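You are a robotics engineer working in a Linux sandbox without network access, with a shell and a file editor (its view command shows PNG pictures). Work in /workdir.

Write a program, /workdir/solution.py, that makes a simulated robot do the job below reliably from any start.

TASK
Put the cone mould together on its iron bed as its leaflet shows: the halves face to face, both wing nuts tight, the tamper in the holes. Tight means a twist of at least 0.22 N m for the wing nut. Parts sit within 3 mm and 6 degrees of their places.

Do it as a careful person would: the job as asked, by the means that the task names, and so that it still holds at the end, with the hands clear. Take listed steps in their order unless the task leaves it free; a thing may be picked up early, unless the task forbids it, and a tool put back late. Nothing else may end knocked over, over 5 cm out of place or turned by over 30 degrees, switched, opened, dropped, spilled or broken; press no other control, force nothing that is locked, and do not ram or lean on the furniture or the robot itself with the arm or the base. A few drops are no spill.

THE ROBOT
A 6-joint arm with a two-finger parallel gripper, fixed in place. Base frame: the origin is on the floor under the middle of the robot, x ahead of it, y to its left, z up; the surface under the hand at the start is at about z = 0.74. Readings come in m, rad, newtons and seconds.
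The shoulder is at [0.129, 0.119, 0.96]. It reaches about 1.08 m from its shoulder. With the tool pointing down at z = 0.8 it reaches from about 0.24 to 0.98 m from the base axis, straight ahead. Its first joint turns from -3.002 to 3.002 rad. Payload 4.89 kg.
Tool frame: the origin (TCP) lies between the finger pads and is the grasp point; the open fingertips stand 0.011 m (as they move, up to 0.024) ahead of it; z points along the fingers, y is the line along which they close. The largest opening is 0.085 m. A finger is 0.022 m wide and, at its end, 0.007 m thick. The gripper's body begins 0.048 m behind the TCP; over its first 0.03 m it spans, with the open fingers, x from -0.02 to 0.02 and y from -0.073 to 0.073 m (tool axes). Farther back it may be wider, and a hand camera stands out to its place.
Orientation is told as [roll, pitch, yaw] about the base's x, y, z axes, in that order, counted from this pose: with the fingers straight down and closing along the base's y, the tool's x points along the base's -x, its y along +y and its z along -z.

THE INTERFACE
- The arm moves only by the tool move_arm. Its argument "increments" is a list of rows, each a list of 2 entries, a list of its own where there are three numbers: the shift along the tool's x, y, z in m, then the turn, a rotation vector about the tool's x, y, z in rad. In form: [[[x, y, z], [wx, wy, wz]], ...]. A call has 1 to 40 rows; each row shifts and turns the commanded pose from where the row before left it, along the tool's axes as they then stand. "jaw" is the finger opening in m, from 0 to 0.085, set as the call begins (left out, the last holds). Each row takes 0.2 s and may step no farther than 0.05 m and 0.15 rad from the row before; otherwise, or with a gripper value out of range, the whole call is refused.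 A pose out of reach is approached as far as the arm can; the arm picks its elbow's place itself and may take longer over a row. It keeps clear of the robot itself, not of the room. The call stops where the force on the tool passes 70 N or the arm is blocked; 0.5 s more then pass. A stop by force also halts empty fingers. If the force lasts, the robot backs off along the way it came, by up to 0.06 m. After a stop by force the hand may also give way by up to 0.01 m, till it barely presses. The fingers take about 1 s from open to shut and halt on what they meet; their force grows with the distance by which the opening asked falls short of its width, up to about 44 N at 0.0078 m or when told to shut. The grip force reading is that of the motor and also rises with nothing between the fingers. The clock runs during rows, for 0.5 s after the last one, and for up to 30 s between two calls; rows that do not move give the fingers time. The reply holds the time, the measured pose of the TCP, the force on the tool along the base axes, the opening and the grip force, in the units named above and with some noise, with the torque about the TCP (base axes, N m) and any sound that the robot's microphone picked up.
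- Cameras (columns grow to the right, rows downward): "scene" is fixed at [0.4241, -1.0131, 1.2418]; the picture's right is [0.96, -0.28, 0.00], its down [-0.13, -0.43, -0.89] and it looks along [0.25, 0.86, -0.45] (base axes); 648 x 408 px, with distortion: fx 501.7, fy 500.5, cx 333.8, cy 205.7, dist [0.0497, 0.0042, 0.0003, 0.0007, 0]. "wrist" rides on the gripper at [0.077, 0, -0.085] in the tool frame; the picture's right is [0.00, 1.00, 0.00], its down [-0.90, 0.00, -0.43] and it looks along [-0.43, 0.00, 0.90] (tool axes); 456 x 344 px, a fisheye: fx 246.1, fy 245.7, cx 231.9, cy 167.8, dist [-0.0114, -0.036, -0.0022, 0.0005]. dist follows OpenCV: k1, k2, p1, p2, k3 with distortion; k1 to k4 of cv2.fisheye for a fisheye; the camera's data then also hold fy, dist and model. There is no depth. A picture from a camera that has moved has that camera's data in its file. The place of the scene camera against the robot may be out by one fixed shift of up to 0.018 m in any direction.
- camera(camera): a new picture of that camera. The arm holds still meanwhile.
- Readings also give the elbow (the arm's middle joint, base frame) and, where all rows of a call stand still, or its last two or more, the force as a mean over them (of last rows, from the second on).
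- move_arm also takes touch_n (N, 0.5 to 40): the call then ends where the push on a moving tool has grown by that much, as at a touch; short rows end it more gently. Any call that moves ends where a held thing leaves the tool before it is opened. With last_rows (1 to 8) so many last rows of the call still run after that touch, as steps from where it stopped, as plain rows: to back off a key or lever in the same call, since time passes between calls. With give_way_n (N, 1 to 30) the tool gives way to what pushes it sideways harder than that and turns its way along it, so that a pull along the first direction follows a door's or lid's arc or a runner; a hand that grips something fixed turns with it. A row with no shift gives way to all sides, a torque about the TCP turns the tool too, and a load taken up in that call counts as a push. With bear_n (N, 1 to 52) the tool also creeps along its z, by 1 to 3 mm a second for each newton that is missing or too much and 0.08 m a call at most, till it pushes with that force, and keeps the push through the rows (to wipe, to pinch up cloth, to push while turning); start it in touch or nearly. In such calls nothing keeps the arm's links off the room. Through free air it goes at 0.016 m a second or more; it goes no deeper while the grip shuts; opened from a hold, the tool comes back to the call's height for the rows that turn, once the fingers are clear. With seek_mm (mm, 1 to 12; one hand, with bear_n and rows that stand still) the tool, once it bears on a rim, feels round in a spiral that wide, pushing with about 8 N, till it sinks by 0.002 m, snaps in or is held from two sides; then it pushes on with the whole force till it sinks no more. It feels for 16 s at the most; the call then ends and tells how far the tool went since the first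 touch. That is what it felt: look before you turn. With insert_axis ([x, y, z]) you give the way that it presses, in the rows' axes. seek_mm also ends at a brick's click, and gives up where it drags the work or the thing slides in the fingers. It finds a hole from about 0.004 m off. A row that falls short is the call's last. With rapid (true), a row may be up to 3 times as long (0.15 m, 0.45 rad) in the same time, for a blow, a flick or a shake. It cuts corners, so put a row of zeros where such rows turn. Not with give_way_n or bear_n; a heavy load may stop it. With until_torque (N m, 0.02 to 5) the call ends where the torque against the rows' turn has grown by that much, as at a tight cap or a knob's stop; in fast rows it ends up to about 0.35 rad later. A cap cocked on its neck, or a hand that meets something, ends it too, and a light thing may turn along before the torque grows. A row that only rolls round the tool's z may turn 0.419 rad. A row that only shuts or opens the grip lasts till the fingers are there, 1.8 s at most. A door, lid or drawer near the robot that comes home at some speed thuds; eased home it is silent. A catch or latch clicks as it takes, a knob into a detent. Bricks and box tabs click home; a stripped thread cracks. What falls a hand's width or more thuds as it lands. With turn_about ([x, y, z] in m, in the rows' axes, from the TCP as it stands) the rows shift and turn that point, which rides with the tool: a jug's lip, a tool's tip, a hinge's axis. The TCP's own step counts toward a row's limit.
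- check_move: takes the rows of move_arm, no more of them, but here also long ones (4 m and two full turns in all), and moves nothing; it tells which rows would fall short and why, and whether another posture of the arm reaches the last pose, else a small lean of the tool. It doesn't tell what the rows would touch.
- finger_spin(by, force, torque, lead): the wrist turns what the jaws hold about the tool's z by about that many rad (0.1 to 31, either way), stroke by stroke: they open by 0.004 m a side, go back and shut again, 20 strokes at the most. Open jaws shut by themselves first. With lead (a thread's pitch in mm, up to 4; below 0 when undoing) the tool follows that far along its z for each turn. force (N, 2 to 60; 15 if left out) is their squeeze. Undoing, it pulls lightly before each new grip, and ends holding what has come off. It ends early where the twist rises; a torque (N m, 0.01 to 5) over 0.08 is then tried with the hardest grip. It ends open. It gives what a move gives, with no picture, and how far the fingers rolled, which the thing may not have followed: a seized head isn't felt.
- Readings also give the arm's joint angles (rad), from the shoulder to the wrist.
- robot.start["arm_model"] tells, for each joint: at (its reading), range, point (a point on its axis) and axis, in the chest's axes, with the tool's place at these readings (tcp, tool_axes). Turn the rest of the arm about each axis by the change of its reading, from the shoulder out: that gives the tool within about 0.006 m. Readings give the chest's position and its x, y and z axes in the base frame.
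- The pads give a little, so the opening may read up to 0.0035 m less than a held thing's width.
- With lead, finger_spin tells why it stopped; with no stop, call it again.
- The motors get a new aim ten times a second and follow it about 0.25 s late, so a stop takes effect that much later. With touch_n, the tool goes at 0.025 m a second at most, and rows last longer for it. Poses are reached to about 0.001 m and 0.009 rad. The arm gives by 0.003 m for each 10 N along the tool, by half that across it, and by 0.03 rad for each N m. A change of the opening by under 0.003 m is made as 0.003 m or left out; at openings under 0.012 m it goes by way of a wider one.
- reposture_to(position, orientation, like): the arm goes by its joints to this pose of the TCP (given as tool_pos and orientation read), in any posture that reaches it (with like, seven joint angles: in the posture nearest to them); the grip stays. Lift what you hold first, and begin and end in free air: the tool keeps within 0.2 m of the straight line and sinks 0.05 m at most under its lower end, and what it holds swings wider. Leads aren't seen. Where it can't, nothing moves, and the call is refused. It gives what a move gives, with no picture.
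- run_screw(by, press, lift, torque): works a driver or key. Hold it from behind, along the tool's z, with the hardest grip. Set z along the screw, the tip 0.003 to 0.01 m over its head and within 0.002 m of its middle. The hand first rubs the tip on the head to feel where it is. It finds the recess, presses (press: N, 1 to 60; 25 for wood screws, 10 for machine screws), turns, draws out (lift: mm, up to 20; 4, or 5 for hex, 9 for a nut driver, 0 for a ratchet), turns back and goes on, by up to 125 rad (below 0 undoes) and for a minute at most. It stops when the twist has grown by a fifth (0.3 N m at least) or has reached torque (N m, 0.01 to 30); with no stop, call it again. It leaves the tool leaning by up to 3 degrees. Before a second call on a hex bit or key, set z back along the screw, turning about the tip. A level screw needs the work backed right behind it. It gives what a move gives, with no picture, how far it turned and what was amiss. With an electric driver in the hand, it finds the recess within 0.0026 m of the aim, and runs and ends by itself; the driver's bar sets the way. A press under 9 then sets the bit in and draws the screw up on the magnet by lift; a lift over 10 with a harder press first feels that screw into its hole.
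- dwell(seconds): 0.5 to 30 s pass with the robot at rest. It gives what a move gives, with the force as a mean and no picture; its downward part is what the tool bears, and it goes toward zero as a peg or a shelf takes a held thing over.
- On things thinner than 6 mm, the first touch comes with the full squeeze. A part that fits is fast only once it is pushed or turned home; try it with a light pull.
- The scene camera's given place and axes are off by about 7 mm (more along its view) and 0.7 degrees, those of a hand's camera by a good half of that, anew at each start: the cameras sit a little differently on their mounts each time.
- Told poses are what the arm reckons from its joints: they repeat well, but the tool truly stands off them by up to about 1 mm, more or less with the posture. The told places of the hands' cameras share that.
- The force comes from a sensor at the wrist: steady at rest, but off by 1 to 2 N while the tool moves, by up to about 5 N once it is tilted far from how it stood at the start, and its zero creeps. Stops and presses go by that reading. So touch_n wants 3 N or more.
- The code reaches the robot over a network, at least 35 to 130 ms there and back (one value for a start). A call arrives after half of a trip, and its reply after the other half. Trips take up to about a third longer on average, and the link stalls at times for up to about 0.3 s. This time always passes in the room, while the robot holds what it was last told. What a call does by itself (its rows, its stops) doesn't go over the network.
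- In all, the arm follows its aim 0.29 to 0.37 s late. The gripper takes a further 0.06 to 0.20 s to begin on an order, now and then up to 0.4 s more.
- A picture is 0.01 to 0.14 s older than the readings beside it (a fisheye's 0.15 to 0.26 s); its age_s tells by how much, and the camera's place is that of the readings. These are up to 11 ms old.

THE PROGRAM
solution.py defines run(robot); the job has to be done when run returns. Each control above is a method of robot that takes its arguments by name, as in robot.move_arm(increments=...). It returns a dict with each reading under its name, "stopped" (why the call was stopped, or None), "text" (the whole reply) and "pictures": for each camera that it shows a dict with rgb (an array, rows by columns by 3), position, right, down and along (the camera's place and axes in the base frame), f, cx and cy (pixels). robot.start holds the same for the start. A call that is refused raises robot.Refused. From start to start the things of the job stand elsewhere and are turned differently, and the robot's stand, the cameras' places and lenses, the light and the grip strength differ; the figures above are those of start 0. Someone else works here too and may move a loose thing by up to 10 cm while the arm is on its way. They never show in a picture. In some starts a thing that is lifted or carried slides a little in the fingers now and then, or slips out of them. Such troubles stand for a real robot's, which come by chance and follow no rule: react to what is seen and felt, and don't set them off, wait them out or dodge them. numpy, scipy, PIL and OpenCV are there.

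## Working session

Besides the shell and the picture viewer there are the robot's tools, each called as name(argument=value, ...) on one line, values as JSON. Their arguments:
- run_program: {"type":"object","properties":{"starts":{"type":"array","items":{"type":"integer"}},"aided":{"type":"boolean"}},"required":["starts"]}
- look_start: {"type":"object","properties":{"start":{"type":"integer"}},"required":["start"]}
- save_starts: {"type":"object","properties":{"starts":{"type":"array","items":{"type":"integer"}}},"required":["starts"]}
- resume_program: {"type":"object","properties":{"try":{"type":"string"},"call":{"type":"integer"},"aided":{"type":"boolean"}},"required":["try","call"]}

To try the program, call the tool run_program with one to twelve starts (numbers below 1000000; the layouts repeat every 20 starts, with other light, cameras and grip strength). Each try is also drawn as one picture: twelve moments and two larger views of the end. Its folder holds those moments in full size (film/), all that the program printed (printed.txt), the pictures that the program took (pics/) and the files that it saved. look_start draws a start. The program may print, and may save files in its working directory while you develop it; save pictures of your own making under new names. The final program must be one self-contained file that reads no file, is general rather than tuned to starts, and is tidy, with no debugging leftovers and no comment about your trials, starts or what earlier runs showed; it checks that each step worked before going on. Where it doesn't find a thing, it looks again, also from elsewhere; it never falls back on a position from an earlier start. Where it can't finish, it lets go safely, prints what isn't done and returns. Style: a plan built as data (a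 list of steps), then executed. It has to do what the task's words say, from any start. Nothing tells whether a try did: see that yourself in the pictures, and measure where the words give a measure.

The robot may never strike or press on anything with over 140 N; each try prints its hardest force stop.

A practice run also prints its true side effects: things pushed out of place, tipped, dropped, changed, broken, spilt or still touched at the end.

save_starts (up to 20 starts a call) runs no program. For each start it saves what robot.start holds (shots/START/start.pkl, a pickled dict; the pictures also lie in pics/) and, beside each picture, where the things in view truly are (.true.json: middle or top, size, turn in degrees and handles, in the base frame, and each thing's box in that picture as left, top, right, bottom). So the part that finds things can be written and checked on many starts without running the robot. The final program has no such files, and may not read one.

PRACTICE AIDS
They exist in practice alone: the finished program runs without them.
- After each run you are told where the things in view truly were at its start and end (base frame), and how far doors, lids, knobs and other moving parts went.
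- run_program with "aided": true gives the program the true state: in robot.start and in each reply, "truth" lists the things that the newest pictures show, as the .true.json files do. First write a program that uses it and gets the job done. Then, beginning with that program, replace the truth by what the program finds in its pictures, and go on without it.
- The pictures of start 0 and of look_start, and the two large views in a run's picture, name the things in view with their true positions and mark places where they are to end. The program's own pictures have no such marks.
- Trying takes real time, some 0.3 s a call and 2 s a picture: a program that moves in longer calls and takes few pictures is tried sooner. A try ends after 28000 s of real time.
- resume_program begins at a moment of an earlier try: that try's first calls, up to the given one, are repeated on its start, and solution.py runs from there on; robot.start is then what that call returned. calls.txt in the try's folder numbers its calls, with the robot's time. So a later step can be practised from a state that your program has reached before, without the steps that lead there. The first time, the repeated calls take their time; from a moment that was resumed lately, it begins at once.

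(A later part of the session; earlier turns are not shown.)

run_program(starts=[0,1,2,3,4,5,6,7,8,9], aided=true)

```text
start 0: the program crashed; ended at 0 s after 0 calls; force stops 0; side effects: none; picture: runs/013_start0/film.png
truly, at the start (base frame, m): mould half middle [0.864, -0.247, 0.763], turned -113.0 degrees; end clamp middle [0.668, -0.332, 0.757], turned 66.0 degrees; mould half middle [0.68, -0.062, 0.763], turned 178.0 degrees; end clamp middle [0.865, -0.431, 0.757], turned -178.0 degrees; filling plate middle [0.571, -0.45, 0.745], turned -81.0 degrees; pin tamper middle [0.571, -0.141, 0.749], turned 88.0 degrees; wing nut middle [0.724, -0.508, 0.748], turned -52.0 degrees; wing nut middle [0.677, -0.409, 0.748], turned 125.0 degrees; cork middle [0.57, 0.0, 0.75], turned -90.0 degrees; match holder middle [0.645, 0.04, 0.768], turned -90.0 degrees; cork middle [0.57, 0.06, 0.75], turned -90.0 degrees; cork middle [0.57, 0.12, 0.75], turned -90.0 degrees; brass burner middle [0.645, 0.14, 0.768], turned -90.0 degrees; sliding lid middle [0.765, 0.047, 0.75], turned -90.0 degrees; cork middle [0.57, 0.18, 0.75], turned -90.0 degrees
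truly, at the end (base frame, m): mould half middle [0.864, -0.247, 0.763], turned -113.0 degrees; end clamp middle [0.668, -0.332, 0.757], turned 66.0 degrees; mould half middle [0.68, -0.062, 0.763], turned 178.0 degrees; end clamp middle [0.865, -0.431, 0.757], turned -178.0 degrees; filling plate middle [0.571, -0.45, 0.745], turned -81.0 degrees; pin tamper middle [0.571, -0.141, 0.749], turned 88.0 degrees; wing nut middle [0.724, -0.508, 0.748], turned -52.0 degrees; wing nut middle [0.677, -0.409, 0.748], turned 125.0 degrees; cork middle [0.57, 0.0, 0.75], turned -90.0 degrees; match holder middle [0.645, 0.04, 0.768], turned -90.0 degrees; cork middle [0.57, 0.06, 0.75], turned -90.0 degrees; cork middle [0.57, 0.12, 0.75], turned -90.0 degrees; brass burner middle [0.645, 0.14, 0.768], turned -90.0 degrees; sliding lid middle [0.765, 0.047, 0.75], turned -90.0 degrees; cork middle [0.57, 0.18, 0.75], turned -90.0 degrees
Traceback (most recent call last):
  File "solution.py", line 769, in run
    for t in shot(sp.vantage(c,.41,az+d)):
                  ~~~~~~~~~~^^^^^^^^^^^^
  File "solution.py", line 700, in vantage
    if pose[2, 3] > TABLE_Z + 0.07 and self.gap(pose, opening) > 0.02:
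                                       ~~~~~~~~^^^^^^^^^^^^^^^
  File "solution.py", line 640, in gap
    gaps = [FAR, tips + 4 * MM, bulk, hand.distance(near).min(initial=FAR), solved[1][:, 2].min() - TABLE_Z - 0.07]
                                      ~~~~~~~~~~~~~^^^^^^
  File "solution.py", line 164, in distance
    return heights.reshape(len(points), -1, self.SIDES).max(2).min(1)
           ~~~~~~~~~~~~~~~^^^^^^^^^^^^^^^^^^^^^^^^^^^^^
ValueError: cannot reshape array of size 0 into shape (0,newaxis,14)

start 1: the program crashed; ended at 0 s after 0 calls; force stops 0; side effects: none; picture: runs/013_start1/film.png
truly, at the start (base frame, m): mould half middle [0.42, 0.529, 0.763], turned 128.0 degrees; end clamp middle [0.459, 0.413, 0.757], turned -83.0 degrees; mould half middle [0.264, 0.68, 0.763], turned 49.0 degrees; end clamp middle [0.516, 0.701, 0.757], turned 109.0 degrees; filling plate middle [0.306, 0.454, 0.745], turned -43.0 degrees; pin tamper middle [0.273, 0.514, 0.759], turned 115.0 degrees; wing nut middle [0.551, 0.574, 0.748], turned 49.0 degrees; wing nut middle [0.327, 0.627, 0.748], turned -151.0 degrees
truly, at the end (base frame, m): mould half middle [0.42, 0.529, 0.763], turned 128.0 degrees; end clamp middle [0.459, 0.413, 0.757], turned -83.0 degrees; mould half middle [0.264, 0.68, 0.763], turned 49.0 degrees; end clamp middle [0.516, 0.701, 0.757], turned 109.0 degrees; filling plate middle [0.306, 0.454, 0.745], turned -43.0 degrees; pin tamper middle [0.273, 0.514, 0.759], turned 115.0 degrees; wing nut middle [0.551, 0.574, 0.748], turned 49.0 degrees; wing nut middle [0.327, 0.627, 0.748], turned -151.0 degrees
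Traceback (most recent call last):
  File "solution.py", line 769, in run
    for t in shot(sp.vantage(c,.41,az+d)):
                  ~~~~~~~~~~^^^^^^^^^^^^
  File "solution.py", line 700, in vantage
    if pose[2, 3] > TABLE_Z + 0.07 and self.gap(pose, opening) > 0.02:
                                       ~~~~~~~~^^^^^^^^^^^^^^^
  File "solution.py", line 640, in gap
    gaps = [FAR, tips + 4 * MM, bulk, hand.distance(near).min(initial=FAR), solved[1][:, 2].min() - TABLE_Z - 0.07]
                                      ~~~~~~~~~~~~~^^^^^^
  File "solution.py", line 164, in distance
    return heights.reshape(len(points), -1, self.SIDES).max(2).min(1)
           ~~~~~~~~~~~~~~~^^^^^^^^^^^^^^^^^^^^^^^^^^^^^
ValueError: cannot reshape array of size 0 into shape (0,newaxis,14)

start 2: the program crashed; ended at 0 s after 0 calls; force stops 0; side effects: none; picture: runs/013_start2/film.png
truly, at the start (base frame, m): mould half middle [0.269, 0.683, 0.763], turned -109.0 degrees; end clamp middle [0.518, 0.569, 0.757], turned -117.0 degrees; mould half middle [0.407, 0.648, 0.763], turned -35.0 degrees; end clamp middle [0.362, 0.61, 0.757], turned -49.0 degrees; filling plate middle [0.371, 0.474, 0.745], turned -61.0 degrees; pin tamper middle [0.524, 0.722, 0.756], turned 140.0 degrees; wing nut middle [0.238, 0.8, 0.748], turned -3.0 degrees; wing nut middle [0.337, 0.827, 0.748], turned 19.0 degrees
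truly, at the end (base frame, m): mould half middle [0.269, 0.683, 0.763], turned -109.0 degrees; end clamp middle [0.518, 0.569, 0.757], turned -117.0 degrees; mould half middle [0.407, 0.648, 0.763], turned -35.0 degrees; end clamp middle [0.362, 0.61, 0.757], turned -49.0 degrees; filling plate middle [0.371, 0.474, 0.745], turned -61.0 degrees; pin tamper middle [0.524, 0.722, 0.756], turned 140.0 degrees; wing nut middle [0.238, 0.8, 0.748], turned -3.0 degrees; wing nut middle [0.337, 0.827, 0.748], turned 19.0 degrees
Traceback (most recent call last):
  File "solution.py", line 769, in run
    for t in shot(sp.vantage(c,.41,az+d)):
                  ~~~~~~~~~~^^^^^^^^^^^^
  File "solution.py", line 700, in vantage
    if pose[2, 3] > TABLE_Z + 0.07 and self.gap(pose, opening) > 0.02:
                                       ~~~~~~~~^^^^^^^^^^^^^^^
  File "solution.py", line 640, in gap
    gaps = [FAR, tips + 4 * MM, bulk, hand.distance(near).min(initial=FAR), solved[1][:, 2].min() - TABLE_Z - 0.07]
                                      ~~~~~~~~~~~~~^^^^^^
  File "solution.py", line 164, in distance
    return heights.reshape(len(points), -1, self.SIDES).max(2).min(1)
           ~~~~~~~~~~~~~~~^^^^^^^^^^^^^^^^^^^^^^^^^^^^^
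ValueError: cannot reshape array of size 0 into shape (0,newaxis,14)

start 3: the program crashed; ended at 0 s after 0 calls; force stops 0; side effects: none; picture: runs/013_start3/film.png
truly, at the start (base frame, m): mould half middle [0.161, 0.722, 0.763], turned 80.0 degrees; end clamp middle [0.484, 0.509, 0.757], turned -36.0 degrees; mould half middle [0.386, 0.6, 0.763], turned -39.0 degrees; end clamp middle [0.609, 0.648, 0.757], turned 139.0 degrees; filling plate middle [0.389, 0.44, 0.745], turned -22.0 degrees; pin tamper middle [0.416, 0.792, 0.755], turned 90.0 degrees; wing nut middle [0.544, 0.542, 0.748], turned -138.0 degrees; wing nut middle [0.582, 0.511, 0.748], turned 99.0 degrees
truly, at the end (base frame, m): mould half middle [0.161, 0.722, 0.763], turned 80.0 degrees; end clamp middle [0.484, 0.509, 0.757], turned -36.0 degrees; mould half middle [0.386, 0.6, 0.763], turned -39.0 degrees; end clamp middle [0.609, 0.648, 0.757], turned 139.0 degrees; filling plate middle [0.389, 0.44, 0.745], turned -22.0 degrees; pin tamper middle [0.416, 0.792, 0.755], turned 90.0 degrees; wing nut middle [0.544, 0.542, 0.748], turned -138.0 degrees; wing nut middle [0.582, 0.511, 0.748], turned 99.0 degrees
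Traceback (most recent call last):
  File "solution.py", line 769, in run
    for t in shot(sp.vantage(c,.41,az+d)):
                  ~~~~~~~~~~^^^^^^^^^^^^
  File "solution.py", line 700, in vantage
    if pose[2, 3] > TABLE_Z + 0.07 and self.gap(pose, opening) > 0.02:
                                       ~~~~~~~~^^^^^^^^^^^^^^^
  File "solution.py", line 640, in gap
    gaps = [FAR, tips + 4 * MM, bulk, hand.distance(near).min(initial=FAR), solved[1][:, 2].min() - TABLE_Z - 0.07]
                                      ~~~~~~~~~~~~~^^^^^^
  File "solution.py", line 164, in distance
    return heights.reshape(len(points), -1, self.SIDES).max(2).min(1)
           ~~~~~~~~~~~~~~~^^^^^^^^^^^^^^^^^^^^^^^^^^^^^
ValueError: cannot reshape array of size 0 into shape (0,newaxis,14)

start 4: the program crashed; ended at 0 s after 0 calls; force stops 0; side effects: none; picture: runs/013_start4/film.png
truly, at the start (base frame, m): mould half middle [0.439, 0.649, 0.763], turned -54.0 degrees; end clamp middle [0.564, 0.534, 0.757], turned 31.0 degrees; mould half middle [0.324, 0.657, 0.763], turned 151.0 degrees; end clamp middle [0.699, 0.651, 0.757], turned 139.0 degrees; filling plate middle [0.272, 0.844, 0.745], turned -125.0 degrees; pin tamper middle [0.314, 0.857, 0.758], turned 131.0 degrees; wing nut middle [0.483, 0.693, 0.748], turned 142.0 degrees; wing nut middle [0.406, 0.77, 0.748], turned -104.0 degrees
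truly, at the end (base frame, m): mould half middle [0.439, 0.649, 0.763], turned -54.0 degrees; end clamp middle [0.564, 0.534, 0.757], turned 31.0 degrees; mould half middle [0.324, 0.657, 0.763], turned 151.0 degrees; end clamp middle [0.699, 0.651, 0.757], turned 139.0 degrees; filling plate middle [0.272, 0.844, 0.745], turned -125.0 degrees; pin tamper middle [0.314, 0.857, 0.758], turned 131.0 degrees; wing nut middle [0.483, 0.693, 0.748], turned 142.0 degrees; wing nut middle [0.406, 0.77, 0.748], turned -104.0 degrees
Traceback (most recent call last):
  File "solution.py", line 769, in run
    for t in shot(sp.vantage(c,.41,az+d)):
                  ~~~~~~~~~~^^^^^^^^^^^^
  File "solution.py", line 700, in vantage
    if pose[2, 3] > TABLE_Z + 0.07 and self.gap(pose, opening) > 0.02:
                                       ~~~~~~~~^^^^^^^^^^^^^^^
  File "solution.py", line 640, in gap
    gaps = [FAR, tips + 4 * MM, bulk, hand.distance(near).min(initial=FAR), solved[1][:, 2].min() - TABLE_Z - 0.07]
                                      ~~~~~~~~~~~~~^^^^^^
  File "solution.py", line 164, in distance
    return heights.reshape(len(points), -1, self.SIDES).max(2).min(1)
           ~~~~~~~~~~~~~~~^^^^^^^^^^^^^^^^^^^^^^^^^^^^^
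ValueError: cannot reshape array of size 0 into shape (0,newaxis,14)

start 5: the program crashed; ended at 0 s after 0 calls; force stops 0; side effects: none; picture: runs/013_start5/film.png
truly, at the start (base frame, m): mould half middle [0.311, 0.621, 0.763], turned 161.0 degrees; end clamp middle [0.533, 0.838, 0.757], turned -171.0 degrees; mould half middle [0.245, 0.711, 0.763], turned 18.0 degrees; end clamp middle [0.542, 0.57, 0.757], turned 81.0 degrees; filling plate middle [0.463, 0.48, 0.745], turned 138.0 degrees; pin tamper middle [0.428, 0.675, 0.749], turned -111.0 degrees; wing nut middle [0.354, 0.742, 0.748], turned -35.0 degrees; wing nut middle [0.45, 0.869, 0.748], turned 142.0 degrees
truly, at the end (base frame, m): mould half middle [0.311, 0.621, 0.763], turned 161.0 degrees; end clamp middle [0.533, 0.838, 0.757], turned -171.0 degrees; mould half middle [0.245, 0.711, 0.763], turned 18.0 degrees; end clamp middle [0.542, 0.57, 0.757], turned 81.0 degrees; filling plate middle [0.463, 0.48, 0.745], turned 138.0 degrees; pin tamper middle [0.428, 0.675, 0.749], turned -111.0 degrees; wing nut middle [0.354, 0.742, 0.748], turned -35.0 degrees; wing nut middle [0.45, 0.869, 0.748], turned 142.0 degrees
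Traceback (most recent call last):
  File "solution.py", line 769, in run
    for t in shot(sp.vantage(c,.41,az+d)):
                  ~~~~~~~~~~^^^^^^^^^^^^
  File "solution.py", line 700, in vantage
    if pose[2, 3] > TABLE_Z + 0.07 and self.gap(pose, opening) > 0.02:
                                       ~~~~~~~~^^^^^^^^^^^^^^^
  File "solution.py", line 640, in gap
    gaps = [FAR, tips + 4 * MM, bulk, hand.distance(near).min(initial=FAR), solved[1][:, 2].min() - TABLE_Z - 0.07]
                                      ~~~~~~~~~~~~~^^^^^^
  File "solution.py", line 164, in distance
    return heights.reshape(len(points), -1, self.SIDES).max(2).min(1)
           ~~~~~~~~~~~~~~~^^^^^^^^^^^^^^^^^^^^^^^^^^^^^
ValueError: cannot reshape array of size 0 into shape (0,newaxis,14)

start 6: the program crashed; ended at 0 s after 0 calls; force stops 0; side effects: none; picture: runs/013_start6/film.png
truly, at the start (base frame, m): mould half middle [0.226, 0.706, 0.763], turned 139.0 degrees; end clamp middle [0.552, 0.571, 0.757], turned -45.0 degrees; mould half middle [0.188, 0.829, 0.763], turned 61.0 degrees; end clamp middle [0.366, 0.631, 0.757], turned 14.0 degrees; filling plate middle [0.346, 0.511, 0.745], turned -42.0 degrees; pin tamper middle [0.4, 0.917, 0.749], turned 110.0 degrees; wing nut middle [0.173, 0.671, 0.748], turned -60.0 degrees; wing nut middle [0.464, 0.567, 0.748], turned -170.0 degrees
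truly, at the end (base frame, m): mould half middle [0.226, 0.706, 0.763], turned 139.0 degrees; end clamp middle [0.552, 0.571, 0.757], turned -45.0 degrees; mould half middle [0.188, 0.829, 0.763], turned 61.0 degrees; end clamp middle [0.366, 0.631, 0.757], turned 14.0 degrees; filling plate middle [0.346, 0.511, 0.745], turned -42.0 degrees; pin tamper middle [0.4, 0.917, 0.749], turned 110.0 degrees; wing nut middle [0.173, 0.671, 0.748], turned -60.0 degrees; wing nut middle [0.464, 0.567, 0.748], turned -170.0 degrees
Traceback (most recent call last):
  File "solution.py", line 769, in run
    for t in shot(sp.vantage(c,.41,az+d)):
                  ~~~~~~~~~~^^^^^^^^^^^^
  File "solution.py", line 700, in vantage
    if pose[2, 3] > TABLE_Z + 0.07 and self.gap(pose, opening) > 0.02:
                                       ~~~~~~~~^^^^^^^^^^^^^^^
  File "solution.py", line 640, in gap
    gaps = [FAR, tips + 4 * MM, bulk, hand.distance(near).min(initial=FAR), solved[1][:, 2].min() - TABLE_Z - 0.07]
                                      ~~~~~~~~~~~~~^^^^^^
  File "solution.py", line 164, in distance
    return heights.reshape(len(points), -1, self.SIDES).max(2).min(1)
           ~~~~~~~~~~~~~~~^^^^^^^^^^^^^^^^^^^^^^^^^^^^^
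ValueError: cannot reshape array of size 0 into shape (0,newaxis,14)

start 7: the program crashed; ended at 0 s after 0 calls; force stops 0; side effects: none; picture: runs/013_start7/film.png
truly, at the start (base frame, m): mould half middle [0.235, 0.638, 0.763], turned -16.0 degrees; end clamp middle [0.334, 0.666, 0.757], turned -176.0 degrees; mould half middle [0.313, 0.905, 0.763], turned -125.0 degrees; end clamp middle [0.662, 0.614, 0.757], turned 26.0 degrees; filling plate middle [0.438, 0.493, 0.745], turned 103.0 degrees; pin tamper middle [0.186, 0.714, 0.749], turned -130.0 degrees; wing nut middle [0.525, 0.787, 0.748], turned 132.0 degrees; wing nut middle [0.488, 0.589, 0.748], turned -59.0 degrees
truly, at the end (base frame, m): mould half middle [0.235, 0.638, 0.763], turned -16.0 degrees; end clamp middle [0.334, 0.666, 0.757], turned -176.0 degrees; mould half middle [0.313, 0.905, 0.763], turned -125.0 degrees; end clamp middle [0.662, 0.614, 0.757], turned 26.0 degrees; filling plate middle [0.438, 0.493, 0.745], turned 103.0 degrees; pin tamper middle [0.186, 0.714, 0.749], turned -130.0 degrees; wing nut middle [0.525, 0.787, 0.748], turned 132.0 degrees; wing nut middle [0.488, 0.589, 0.748], turned -59.0 degrees
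Traceback (most recent call last):
  File "solution.py", line 769, in run
    for t in shot(sp.vantage(c,.41,az+d)):
                  ~~~~~~~~~~^^^^^^^^^^^^
  File "solution.py", line 700, in vantage
    if pose[2, 3] > TABLE_Z + 0.07 and self.gap(pose, opening) > 0.02:
                                       ~~~~~~~~^^^^^^^^^^^^^^^
  File "solution.py", line 640, in gap
    gaps = [FAR, tips + 4 * MM, bulk, hand.distance(near).min(initial=FAR), solved[1][:, 2].min() - TABLE_Z - 0.07]
                                      ~~~~~~~~~~~~~^^^^^^
  File "solution.py", line 164, in distance
    return heights.reshape(len(points), -1, self.SIDES).max(2).min(1)
           ~~~~~~~~~~~~~~~^^^^^^^^^^^^^^^^^^^^^^^^^^^^^
ValueError: cannot reshape array of size 0 into shape (0,newaxis,14)

start 8: the program crashed; ended at 0 s after 0 calls; force stops 0; side effects: none; picture: runs/013_start8/film.png
truly, at the start (base frame, m): mould half middle [0.196, 0.635, 0.763], turned 124.0 degrees; end clamp middle [0.397, 0.612, 0.757], turned -39.0 degrees; mould half middle [0.266, 0.708, 0.763], turned 55.0 degrees; end clamp middle [0.535, 0.59, 0.757], turned 133.0 degrees; filling plate middle [0.343, 0.532, 0.745], turned -57.0 degrees; pin tamper middle [0.239, 0.878, 0.749], turned 52.0 degrees; wing nut middle [0.089, 0.775, 0.748], turned -72.0 degrees; wing nut middle [0.356, 0.668, 0.748], turned -150.0 degrees
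truly, at the end (base frame, m): mould half middle [0.196, 0.635, 0.763], turned 124.0 degrees; end clamp middle [0.397, 0.612, 0.757], turned -39.0 degrees; mould half middle [0.266, 0.708, 0.763], turned 55.0 degrees; end clamp middle [0.535, 0.59, 0.757], turned 133.0 degrees; filling plate middle [0.343, 0.532, 0.745], turned -57.0 degrees; pin tamper middle [0.239, 0.878, 0.749], turned 52.0 degrees; wing nut middle [0.089, 0.775, 0.748], turned -72.0 degrees; wing nut middle [0.356, 0.668, 0.748], turned -150.0 degrees
Traceback (most recent call last):
  File "solution.py", line 769, in run
    for t in shot(sp.vantage(c,.41,az+d)):
                  ~~~~~~~~~~^^^^^^^^^^^^
  File "solution.py", line 700, in vantage
    if pose[2, 3] > TABLE_Z + 0.07 and self.gap(pose, opening) > 0.02:
                                       ~~~~~~~~^^^^^^^^^^^^^^^
  File "solution.py", line 640, in gap
    gaps = [FAR, tips + 4 * MM, bulk, hand.distance(near).min(initial=FAR), solved[1][:, 2].min() - TABLE_Z - 0.07]
                                      ~~~~~~~~~~~~~^^^^^^
  File "solution.py", line 164, in distance
    return heights.reshape(len(points), -1, self.SIDES).max(2).min(1)
           ~~~~~~~~~~~~~~~^^^^^^^^^^^^^^^^^^^^^^^^^^^^^
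ValueError: cannot reshape array of size 0 into shape (0,newaxis,14)

start 9: the program crashed; ended at 0 s after 0 calls; force stops 0; side effects: none; picture: runs/013_start9/film.png
truly, at the start (base frame, m): mould half middle [0.119, 0.738, 0.763], turned 163.0 degrees; end clamp middle [0.413, 0.588, 0.757], turned -81.0 degrees; mould half middle [0.276, 0.739, 0.763], turned -124.0 degrees; end clamp middle [0.4, 0.878, 0.757], turned -61.0 degrees; filling plate middle [0.317, 0.581, 0.745], turned -44.0 degrees; pin tamper middle [0.235, 0.811, 0.749], turned -122.0 degrees; wing nut middle [0.574, 0.681, 0.748], turned -124.0 degrees; wing nut middle [0.333, 0.47, 0.748], turned 135.0 degrees
truly, at the end (base frame, m): mould half middle [0.119, 0.738, 0.763], turned 163.0 degrees; end clamp middle [0.413, 0.588, 0.757], turned -81.0 degrees; mould half middle [0.276, 0.739, 0.763], turned -124.0 degrees; end clamp middle [0.4, 0.878, 0.757], turned -61.0 degrees; filling plate middle [0.317, 0.581, 0.745], turned -44.0 degrees; pin tamper middle [0.235, 0.811, 0.749], turned -122.0 degrees; wing nut middle [0.574, 0.681, 0.748], turned -124.0 degrees; wing nut middle [0.333, 0.47, 0.748], turned 135.0 degrees
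Traceback (most recent call last):
  File "solution.py", line 769, in run
    for t in shot(sp.vantage(c,.41,az+d)):
                  ~~~~~~~~~~^^^^^^^^^^^^
  File "solution.py", line 700, in vantage
    if pose[2, 3] > TABLE_Z + 0.07 and self.gap(pose, opening) > 0.02:
                                       ~~~~~~~~^^^^^^^^^^^^^^^
  File "solution.py", line 640, in gap
    gaps = [FAR, tips + 4 * MM, bulk, hand.distance(near).min(initial=FAR), solved[1][:, 2].min() - TABLE_Z - 0.07]
                                      ~~~~~~~~~~~~~^^^^^^
  File "solution.py", line 164, in distance
    return heights.reshape(len(points), -1, self.SIDES).max(2).min(1)
           ~~~~~~~~~~~~~~~^^^^^^^^^^^^^^^^^^^^^^^^^^^^^
ValueError: cannot reshape array of size 0 into shape (0,newaxis,14)
```

```bash
cd /workdir; ls -la . src dev; wc -l src/*.py dev/*.py; cat src/a_geometry.py src/b_models.py
```

```text
.:
total 76
drwxr-xr-x  9 agent agent  4096 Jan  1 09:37 .
drwxr-xr-x 22 root  root   4096 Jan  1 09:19 ..
drwxr-xr-x  2 agent agent  4096 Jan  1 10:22 dev
drwxr-xr-x  2 agent agent  4096 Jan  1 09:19 pics
drwxr-xr-x 23 agent agent  4096 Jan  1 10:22 runs
drwxr-xr-x 22 agent agent  4096 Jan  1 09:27 shots
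-rw-r--r--  1 agent agent 37761 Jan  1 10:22 solution.py
drwxr-xr-x  2 agent agent  4096 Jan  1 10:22 src
drwxr-xr-x  3 agent agent  4096 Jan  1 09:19 start0
drwxr-xr-x  2 agent agent  4096 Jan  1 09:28 v

dev:
total 108
drwxr-xr-x 2 agent agent 4096 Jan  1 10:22 .
drwxr-xr-x 9 agent agent 4096 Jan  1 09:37 ..
-rw-r--r-- 1 agent agent 1608 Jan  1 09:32 base.py
-rwxr-xr-x 1 agent agent   63 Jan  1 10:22 build.sh
-rw-r--r-- 1 agent agent  986 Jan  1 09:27 cam.py
-rw-r--r-- 1 agent agent  506 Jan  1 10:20 lib.py
-rw-r--r-- 1 agent agent 7198 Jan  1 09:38 measure.py
-rw-r--r-- 1 agent agent 2765 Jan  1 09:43 measure2.py
-rw-r--r-- 1 agent agent  550 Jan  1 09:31 mont.py
-rw-r--r-- 1 agent agent  278 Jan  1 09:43 mount0.pkl
-rw-r--r-- 1 agent agent  878 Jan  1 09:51 sheet.py
-rw-r--r-- 1 agent agent  564 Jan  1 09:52 state.py
-rw-r--r-- 1 agent agent  620 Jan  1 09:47 t.py
-rw-r--r-- 1 agent agent  675 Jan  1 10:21 t2.py
-rw-r--r-- 1 agent agent 1209 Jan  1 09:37 tri.py
-rw-r--r-- 1 agent agent 2458 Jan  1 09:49 x1.py
-rw-r--r-- 1 agent agent 1747 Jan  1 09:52 x2.py
-rw-r--r-- 1 agent agent 2656 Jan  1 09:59 x3.py
-rw-r--r-- 1 agent agent 1784 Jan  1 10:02 x4.py
-rw-r--r-- 1 agent agent 1010 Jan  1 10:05 x5.py
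-rw-r--r-- 1 agent agent  965 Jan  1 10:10 x6.py
-rw-r--r-- 1 agent agent 2493 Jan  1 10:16 x7.py
-rw-r--r-- 1 agent agent 1171 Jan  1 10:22 x8.py
-rw-r--r-- 1 agent agent 3779 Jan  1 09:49 x_common.py
-rw-r--r-- 1 agent agent 1566 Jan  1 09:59 x_fetch.py
-rw-r--r-- 1 agent agent 3145 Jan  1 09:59 x_state.py

src:
total 48
drwxr-xr-x 2 agent agent  4096 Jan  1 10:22 .
drwxr-xr-x 9 agent agent  4096 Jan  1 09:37 ..
-rw-r--r-- 1 agent agent  7921 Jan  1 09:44 a_geometry.py
-rw-r--r-- 1 agent agent 10006 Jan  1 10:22 b_models.py
-rw-r--r-- 1 agent agent  7725 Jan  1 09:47 c_vision.py
-rw-r--r-- 1 agent agent  2506 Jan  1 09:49 d_hand.py
-rw-r--r-- 1 agent agent  4653 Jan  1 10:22 e_space.py
  186 src/a_geometry.py
  218 src/b_models.py
  156 src/c_vision.py
   57 src/d_hand.py
   85 src/e_space.py
   34 dev/base.py
   19 dev/cam.py
    8 dev/lib.py
  110 dev/measure.py
   37 dev/measure2.py
   12 dev/mont.py
   13 dev/sheet.py
    8 dev/state.py
   13 dev/t.py
    9 dev/t2.py
   17 dev/tri.py
   28 dev/x1.py
   23 dev/x2.py
   35 dev/x3.py
   23 dev/x4.py
   20 dev/x5.py
   15 dev/x6.py
   34 dev/x7.py
   16 dev/x8.py
   58 dev/x_common.py
   20 dev/x_fetch.py
    7 dev/x_state.py
 1261 total
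import functools
import itertools
from dataclasses import dataclass, field

import cv2
import numpy as np
from scipy import ndimage
from scipy.spatial.transform import Rotation

MM = 0.001
X, Y, Z = np.eye(3)


# ------------------------------------------------------------------ poses (4 x 4 matrices)

def shift(x=0.0, y=0.0, z=0.0):
    pose = np.eye(4)
    pose[:3, 3] = x, y, z
    return pose


def turn(axis, angle=1.0):
    pose = np.eye(4)
    pose[:3, :3] = cv2.Rodrigues(np.asarray(axis, float) * angle)[0]
    return pose


def inverse(pose):
    back = np.eye(4)
    back[:3, :3] = pose[:3, :3].T
    back[:3, 3] = -pose[:3, :3].T @ pose[:3, 3]
    return back


def carry(pose, points):
    return np.asarray(points) @ pose[:3, :3].T + pose[:3, 3]


def rotation_vector(matrix):
    return Rotation.from_matrix(matrix[:3, :3]).as_rotvec()


def nudged(pose, step):
    """The pose shifted by step[:3] and turned about its own origin by step[3:], in outer axes."""
    new = turn(step[3:]) @ pose
    new[:3, 3] = pose[:3, 3] + step[:3]
    return new


def difference(pose, other):
    """The step that nudges other onto pose."""
    return np.r_[pose[:3, 3] - other[:3, 3], rotation_vector(pose[:3, :3] @ other[:3, :3].T)]


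def apart(pose, other):
    step = difference(pose, other)
    return np.linalg.norm(step[:3]), np.linalg.norm(step[3:])


def unit(vectors):
    return vectors / (np.linalg.norm(vectors, axis=-1, keepdims=True) + 1e-12)


def heading(vector):
    return np.arctan2(vector[1], vector[0])


# ------------------------------------------------------------------ shapes (drawn in mm, kept in m)

def rectangle(x0, x1, y0, y1):
    return np.array([(x0, y0), (x1, y0), (x1, y1), (x0, y1)], float)


def arc(x, y, radius, start=0.0, end=2 * np.pi, count=17):
    angles = np.linspace(start, end, count)
    return np.c_[x + radius * np.cos(angles), y + radius * np.sin(angles)]


def level(outline, z):
    return np.c_[outline, np.full(len(outline), z)]


class Shape:
    """A rigid thing: convex solids that hide and collide, edges that show, and a coloured skin."""

    SIDES = 14

    def __init__(self, spacing=2.0):
        self.spacing = spacing
        self.planes = np.zeros((0, self.SIDES, 4))
        self.corners = []
        self.points, self.tangents = np.zeros((0, 3)), np.zeros((0, 3))
        self.rounds = []
        self.skin, self.normals, self.colours = np.zeros((0, 3)), np.zeros((0, 3)), np.zeros(0, int)

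    def line(self, path, closed=False, pose=np.eye(4)):
        path = carry(pose, np.array(path, float))
        for a, b in zip(path, np.roll(path, -1, 0) if closed else path[1:]):
            count = max(1, int(round(np.linalg.norm(b - a) / self.spacing)))
            places = a + np.outer((np.arange(count) + 0.5) / count, b - a)
            self.points = np.vstack([self.points, places * MM])
            self.tangents = np.vstack([self.tangents, np.tile(unit(b - a), (count, 1))])

    def ring(self, x, y, radius, z, start=0.0, end=2 * np.pi):
        count = max(6, int(round(radius * abs(end - start) / self.spacing * 1.5)))
        angles = start + (end - start) * (np.arange(count) + 0.5) / count
        across = np.c_[np.cos(angles), np.sin(angles), np.zeros(count)]
        self.points = np.vstack([self.points, ([x, y, z] + radius * across) * MM])
        self.tangents = np.vstack([self.tangents, np.cross(Z, across)])

    def frame(self, outline, z0, z1, pose=np.eye(4)):
        """All edges of a prism."""
        self.line(level(outline, z0), True, pose)
        self.line(level(outline, z1), True, pose)
        for x, y in outline:
            self.line([(x, y, z0), (x, y, z1)], False, pose)

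    def solid(self, outline, z0, z1, colour, pose=np.eye(4)):
        """A prism over a convex, counter-clockwise outline. Without a colour it has no skin."""
        after = np.roll(outline, -1, 0)
        outward = level(unit((after - outline)[:, ::-1] * [1, -1]), 0.0)
        normals = np.vstack([outward, Z, -Z]) @ pose[:3, :3].T
        anchors = carry(pose, np.vstack([level(outline, z0), (0, 0, z1), (0, 0, z0)])) * MM
        planes = np.c_[normals, -np.sum(normals * anchors, 1)]
        self.planes = np.vstack([self.planes, [planes[np.arange(self.SIDES) % len(planes)]]])
        self.corners.append(carry(pose, np.vstack([level(outline, z0), level(outline, z1)])) * MM)
        if colour is None:
            return

        def spread(low, high):
            count = max(1, int(round((high - low) / (2 * self.spacing))))
            return low + (high - low) * (np.arange(count) + 0.5) / count

        grid = np.array(list(itertools.product(*map(spread, outline.min(0), outline.max(0)))))
        grid = grid[np.all(np.einsum("pij,ij->pi", grid[:, None] - outline, outward[:, :2]) < 0, 1)]
        faces = [(level(grid, z1), Z), (level(grid, z0), -Z)]
        for a, b, normal in zip(outline, after, outward):
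            run = a + np.outer(spread(0, np.linalg.norm(b - a)), unit(b - a))
            faces += [(level(run, z), normal) for z in spread(z0, z1)]
        for places, normal in faces:
            self.skin = np.vstack([self.skin, carry(pose, places) * MM])
            self.normals = np.vstack([self.normals, np.tile(pose[:3, :3] @ normal, (len(places), 1))])
            self.colours = np.r_[self.colours, [colour] * len(places)].astype(int)
        outside = self.distance(self.skin + 0.1 * MM * self.normals) > 0
        self.skin, self.normals, self.colours = (a[outside] for a in (self.skin, self.normals, self.colours))

    def block(self, outline, z0, z1, colour, pose=np.eye(4)):
        self.solid(outline, z0, z1, colour, pose)
        self.frame(outline, z0, z1, pose)

    def rod(self, x, y, radius, z0, z1, colour, rims=(), top_radius=None):
        """A cylinder or cone along z, whose outline depends on where it is seen from."""
        top_radius = radius if top_radius is None else top_radius
        self.solid(arc(x, y, min(radius, top_radius), count=13)[:-1], z0, z1, colour)
        count = max(2, int(round((z1 - z0) / self.spacing)))
        for share in (np.arange(count) + 0.5) / count:
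            self.rounds.append(np.array([x, y, z0 + share * (z1 - z0), radius + share * (top_radius - radius)]) * MM)
        for z in rims:
            self.ring(x, y, radius if z == z0 else top_radius, z)

    def distance(self, points):
        """Distance from the nearest solid, negative inside and too small near corners."""
        heights = points @ self.planes[..., :3].reshape(-1, 3).T + self.planes[..., 3].ravel()
        return heights.reshape(len(points), -1, self.SIDES).max(2).min(1)

    def hides(self, eye, points, grown=-0.25 * MM):
        """Which points lie behind a solid, seen from the eye."""
        normals, offsets = self.planes[..., :3], self.planes[..., 3] - grown
        start = normals @ eye + offsets
        rate = ((points - eye) @ normals.reshape(-1, 3).T).reshape(len(points), *start.shape)
        crossing = -start / np.where(np.abs(rate) < 1e-12, 1e-12, rate)
        enter = np.where(rate < 0, crossing, 0.0).max(2)
        leave = np.where(rate >= 0, crossing, 1.0).min(2)
        return np.any(np.maximum(enter, 0.0) < np.minimum(leave, 1.0), 1)

    def edges(self, eye):
        """Edge points and their tangents, with the outlines of the rods as the eye sees them."""
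        if not self.rounds:
            return self.points, self.tangents
        centres, radii = np.array(self.rounds)[:, :3], np.array(self.rounds)[:, 3:]
        toward = (eye - centres) * [1, 1, 0]
        near = np.clip(radii / (np.linalg.norm(toward, axis=1, keepdims=True) + 1e-9), 0, 1)
        toward = unit(toward)
        sides = [centres + radii * (near * toward + sign * np.sqrt(1 - near ** 2) * np.cross(Z, toward))
                 for sign in (1, -1)]
        return np.vstack([self.points] + sides), np.vstack([self.tangents, np.tile(Z, (2 * len(centres), 1))])


# ------------------------------------------------------------------ the things of the job

TABLE, RED, BRASS, WALNUT, PINE, IRON, STEEL, PAPER = range(8)
HOLES = (-37.5, -12.5, 12.5, 37.5)
STUD_X, STUD_TOP = 88.0, 83.5
POCKET_FLOOR, BED_TOP, MOULD_TOP, PLATE_TOP, REST_TOP = 14.0, 20.0, 60.0, 70.0, 42.5
HALF_TURN = turn(Z, np.pi)
SIDEWAYS = np.array([[0, 0, 1, 0], [1, 0, 0, 0], [0, 1, 0, 0], [0, 0, 0, 1.0]])
TABLE_Z = 0.74


def bed_shape():
    """Origin on the table under its middle, x along it."""
    shape = Shape(3.0)
    outline = rectangle(-107.7, 107.7, -35.7, 35.7)
    shape.solid(outline, 0, POCKET_FLOOR, IRON)
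    for side in (np.eye(4), HALF_TURN):
        shape.solid(rectangle(58, 107.7, -35.7, 35.7), 0, BED_TOP - 0.5, IRON, side)
        shape.solid(rectangle(-58, 58, 18, 35.7), 0, BED_TOP - 0.5, IRON, side)
        shape.solid(rectangle(-12, 12, 35.7, 58), 0, 4.2, IRON, side)
        shape.solid(rectangle(-4, 4, 44, 52), 4.2, 7, STEEL, side)
        shape.line(level([(-12, 36), (-12, 58), (12, 58), (12, 36)], 4.2), False, side)
    shape.line(level(rectangle(-107.9, 107.9, -35.9, 35.9), 0.7), True)
    shape.line(level(rectangle(-107.8, 107.8, -35.8, 35.8), BED_TOP - 0.7), True)
    shape.line(level(rectangle(-58, 58, -18, 18), BED_TOP - 0.2), True)
    for x in (-STUD_X, STUD_X):
        shape.rod(x, 0, 3.9, BED_TOP, MOULD_TOP, IRON)
        shape.rod(x, 0, 4.0, MOULD_TOP, STUD_TOP - 1, STEEL)
        shape.ring(x, 0, 3.2, STUD_TOP)
    return shape


def rest_shape():
    """The tamper's wooden rest: two posts on a sole."""
    shape = Shape()
    shape.block(rectangle(-50.2, 50.2, -19.8, 19.8), 0, 4.5, PINE)
    for side in (np.eye(4), HALF_TURN):
        shape.block(rectangle(50.2, 61.7, -19.8, 19.8), 0, REST_TOP, PINE, side)
    return shape


def leaflet_shape():
    """Origin in the middle of its front foot; the board leans back along y."""
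    shape = Shape(6.0)
    shape.solid(np.array([(0, 0), (193, 0), (120, 265.0)]), -210, 210, PAPER, SIDEWAYS)
    shape.line([(-210, 0, 1), (210, 0, 1), (210, 120, 265), (-210, 120, 265)], True)
    return shape


def half_shape():
    """Origin at the foot of the grooved face, y into the metal."""
    shape = Shape()
    outline = rectangle(-56, 56, 0, 16)
    shape.solid(outline, 0, 46, BRASS)
    shape.line(level(outline, 0), True)
    shape.line(level([(-56, 0), (-56, 16), (56, 16), (56, 0)], 46))
    for x, y in outline:
        shape.line([(x, y, 0), (x, y, 46)])
    lands = [-56] + [x + side for x in HOLES for side in (-9, 9)] + [56]
    for start, end in zip(lands[::2], lands[1::2]):
        shape.line([(start, 0, 46), (end, 0, 46)])
    for x in HOLES:
        shape.ring(x, 0, 9, 46, 0, np.pi)
        shape.line([(x - 9, 0, 46), (x - 1, 0, 6)])
        shape.line([(x + 9, 0, 46), (x + 1, 0, 6)])
    return shape


def clamp_shape():
    """Origin at the foot of its hole; the jaws point along -x."""
    shape = Shape()
    shape.solid(rectangle(-31.7, 12.5, -23.8, 23.8), 0, 34, RED)
    shape.solid(rectangle(-43.6, -31.7, 16.5, 23.8), 0, 34, RED)
    shape.solid(rectangle(-43.6, -31.7, -23.8, -16.5), 0, 34, RED)
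    shape.frame(np.array([(12.5, -23.8), (12.5, 23.8), (-43.6, 23.8), (-43.6, 16.5), (-31.7, 16.5),
                          (-31.7, -16.5), (-43.6, -16.5), (-43.6, -23.8)]), 0.2, 33.8)
    for z in (0, 34):
        shape.ring(0, 0, 4.3, z)
    return shape


def plate_shape():
    """Origin in the middle of its underside."""
    shape = Shape()
    outline = rectangle(-101.7, 101.7, -20.9, 20.9)
    shape.solid(outline, 0, 9.7, STEEL)
    shape.frame(outline, 0.3, 9.5)
    for x, radius in [(-STUD_X, 4.5), (STUD_X, 4.5)] + [(x, 9.5) for x in HOLES]:
        shape.ring(x, 0, radius, 9.7)
        shape.ring(x, 0, radius, 0)
        metal = np.hypot(shape.skin[:, 0] - x * MM, shape.skin[:, 1]) > (radius + 1) * MM
        shape.skin, shape.normals, shape.colours = shape.skin[metal], shape.normals[metal], shape.colours[metal]
    return shape


def nut_shape():
    """Origin in the middle of its seat, wings along x."""
    shape = Shape(1.2)
    shape.rod(0, 0, 8.3, 0, 11.2, STEEL, rims=(0, 11.2), top_radius=7.9)
    wing = np.array([(8.1, 2.6), (16.1, 5.3), (19.5, 17.8), (18.6, 20.3), (15.7, 21.7), (13.1, 21.5),
                     (11.0, 19.9), (6.4, 11.1)])
    for side in (np.eye(4), HALF_TURN):
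        upright = side @ turn(X, np.pi / 2)
        shape.solid(wing, -1.2, 1.2, STEEL, upright)
        for z in (-1.0, 1.0):
            shape.line(level(wing, z), False, upright)
    for z in (0, 11.2):
        shape.ring(0, 0, 3.8, z)
    return shape


def tamper_shape():
    """Origin in the middle of the bar's underside; the pins point along -z."""
    shape = Shape()
    shape.solid(rectangle(-60.7, 60.7, -8.5, 8.5), 0, 17.7, WALNUT)
    shape.frame(rectangle(-60.7, 60.7, -8.3, 8.3), 0.3, 17.5)
    for x in HOLES:
        shape.rod(x, 0, 8.6, -9, 0, STEEL, rims=(-9,))
        shape.rod(x, 0, 0.9, -34, -9, STEEL, rims=(-34,), top_radius=1.6)
    return shape


# ------------------------------------------------------------------ the hand

CAMERA = np.array([[0, -0.9026, -0.4305, 0.077], [1, 0, 0, 0], [0, -0.4305, 0.9026, -0.0845], [0, 0, 0, 1]])
DOWN = turn(Y, np.pi)
WIDEST = 0.085


def tip_depth(opening):
    """How far the fingertips stand ahead of the TCP; they swing on links."""
    return np.sqrt(0.0575 ** 2 - (opening / 2 - 0.0057) ** 2) - 0.033


@functools.lru_cache(maxsize=None)
def hand_shape(opening_mm):
    """Fingers, body, camera and wrist in the tool frame. Only the pads have edges."""
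    shape = Shape(2.0)
    inner, tip = opening_mm / 2, tip_depth(opening_mm * MM) / MM
    swing = 0.8 * (1 - opening_mm / 85) - 0.13
    elbow = 30.6 + 31.8 * np.cos(swing), -83.5 + 31.8 * np.sin(swing)
    links = np.float32([(inner + 1, tip - 39), (inner + 14, tip - 38), (inner + 32, tip - 47),
                        (elbow[0] + 8, elbow[1] + 4), (elbow[0] + 6, -97), (7, -97), (7, -75)])
    links = cv2.convexHull(links)[:, 0].astype(float)
    for side in (np.eye(4), HALF_TURN):
        shape.solid(rectangle(-11, 11, inner, inner + 6.7), tip - 37.4, tip, None, side)
        shape.solid(rectangle(-7.5, 7.5, inner + 6.7, inner + 13.5), tip - 40, tip - 5, None, side)
    for side in (np.eye(4), HALF_TURN):
        shape.solid(links, -19.5, 19.5, None, side @ SIDEWAYS)
    shape.solid(rectangle(-20, 20, -25, 25), -80, -65, None)
    shape.solid(arc(0, 0, 40, count=13)[:-1], -150, -78, None)
    shape.solid(arc(0, 0, 48, count=13)[:-1], -300, -150, None)
    shape.solid(rectangle(-59, -30, -18, 18), -135, -78, None)
    shape.solid(rectangle(-14, 14, -14, 14), -26, 0, None, shift(*CAMERA[:3, 3] * (1 / MM - 1)) @ CAMERA)
    shape.solid(rectangle(30, 80, -6, 6), -125, -95, None)
    return shape


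def pads_shape(opening):
    """The edges of the finger pads that the wrist camera sees sharply."""
    shape = Shape(1.5)
    inner, tip = opening / MM / 2 + 0.2, tip_depth(opening) / MM + 0.3
    for side in (1, -1):
        near, far = side * inner, side * (inner + 6.6)
        shape.line([(11, far, tip - 5), (11, far, tip - 35)])
        shape.line([(11, far, tip - 37.3), (11, near, tip - 37.3)])
        shape.line([(-11, near, tip - 5), (-11, near, tip - 35)])
        shape.line([(-7, near, tip), (7, near, tip)])
    return shape


class Arm:
    """Closed-form kinematics, for the posture that the arm starts in."""

    def __init__(self, start):
        model = start["arm_model"]
        used = [0, 1, 3, 4, 5, 6]
        self.zero = np.array(model["at"])[used]
        self.limits = np.array(model["range"])[used]
        self.points = np.array(model["point"])[used] + start["chest position"]
        self.axes = unit(np.array(model["axis"])[used])
        self.home = np.eye(4)
        self.home[:3, :3] = Rotation.from_matrix(np.transpose(model["tool_axes"])).as_matrix()
        self.home[:3, 3] = np.array(model["tcp"]) + start["chest position"]
        wrist = self.points[4] + self.axes[4] * ((self.points[5] - self.points[4]) @ self.axes[4])
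        self.offset = (wrist - self.points[0]) @ self.axes[1]
        self.upper, self.fore, self.link = np.linalg.norm(
            np.cross(np.diff([*self.points[1:4], wrist], axis=0), self.axes[1]), axis=1)
        self.tool_length = np.linalg.norm(self.home[:3, 3] - wrist)

    def forward(self, joints):
        pose = np.eye(4)
        for point, axis, angle in zip(self.points, self.axes, joints - self.zero):
            pose = pose @ shift(*point) @ turn(axis, angle) @ shift(*-point)
        return pose @ self.home

    def solve(self, pose, anyhow=False):
        """Joint angles and the places of the wrist's joints for a pose, or None where it is not well within reach."""
        along = pose[:3, 2]
        wrist = pose[:3, 3] - self.tool_length * along - self.points[0]
        pan = heading(wrist) - np.arcsin(min(1.0, self.offset / np.hypot(*wrist[:2])))
        out, side = np.array([np.cos(pan), np.sin(pan), 0]), np.array([-np.sin(pan), np.cos(pan), 0])
        link = unit(np.cross(along, side))
        first = wrist - self.link * link
        span = np.hypot(first @ out, first[2])
        cosine = (span ** 2 - self.upper ** 2 - self.fore ** 2) / (2 * self.upper * self.fore)
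        bend = np.arccos(np.clip(cosine, -1, 1))
        lift = np.arctan2(first @ out, first[2]) - np.arctan2(self.fore * np.sin(bend),
                                                                self.upper + self.fore * np.cos(bend))
        pitch = np.arctan2(-link[2], link @ out)
        roll = np.arctan2(pose[:3, 0] @ np.cross(along, -link), -pose[:3, 0] @ link)
        joints = np.array([pan, lift, bend, lift + bend - pitch, np.arccos(along @ side), roll])
        within = np.all((joints > self.limits[:, 0] + 0.15) & (joints < self.limits[:, 1] - 0.15))
        if anyhow or within and abs(along @ side) < 0.93:
            return joints, self.points[0] + np.array([wrist, first, first - 0.127 * side])
        return None
```

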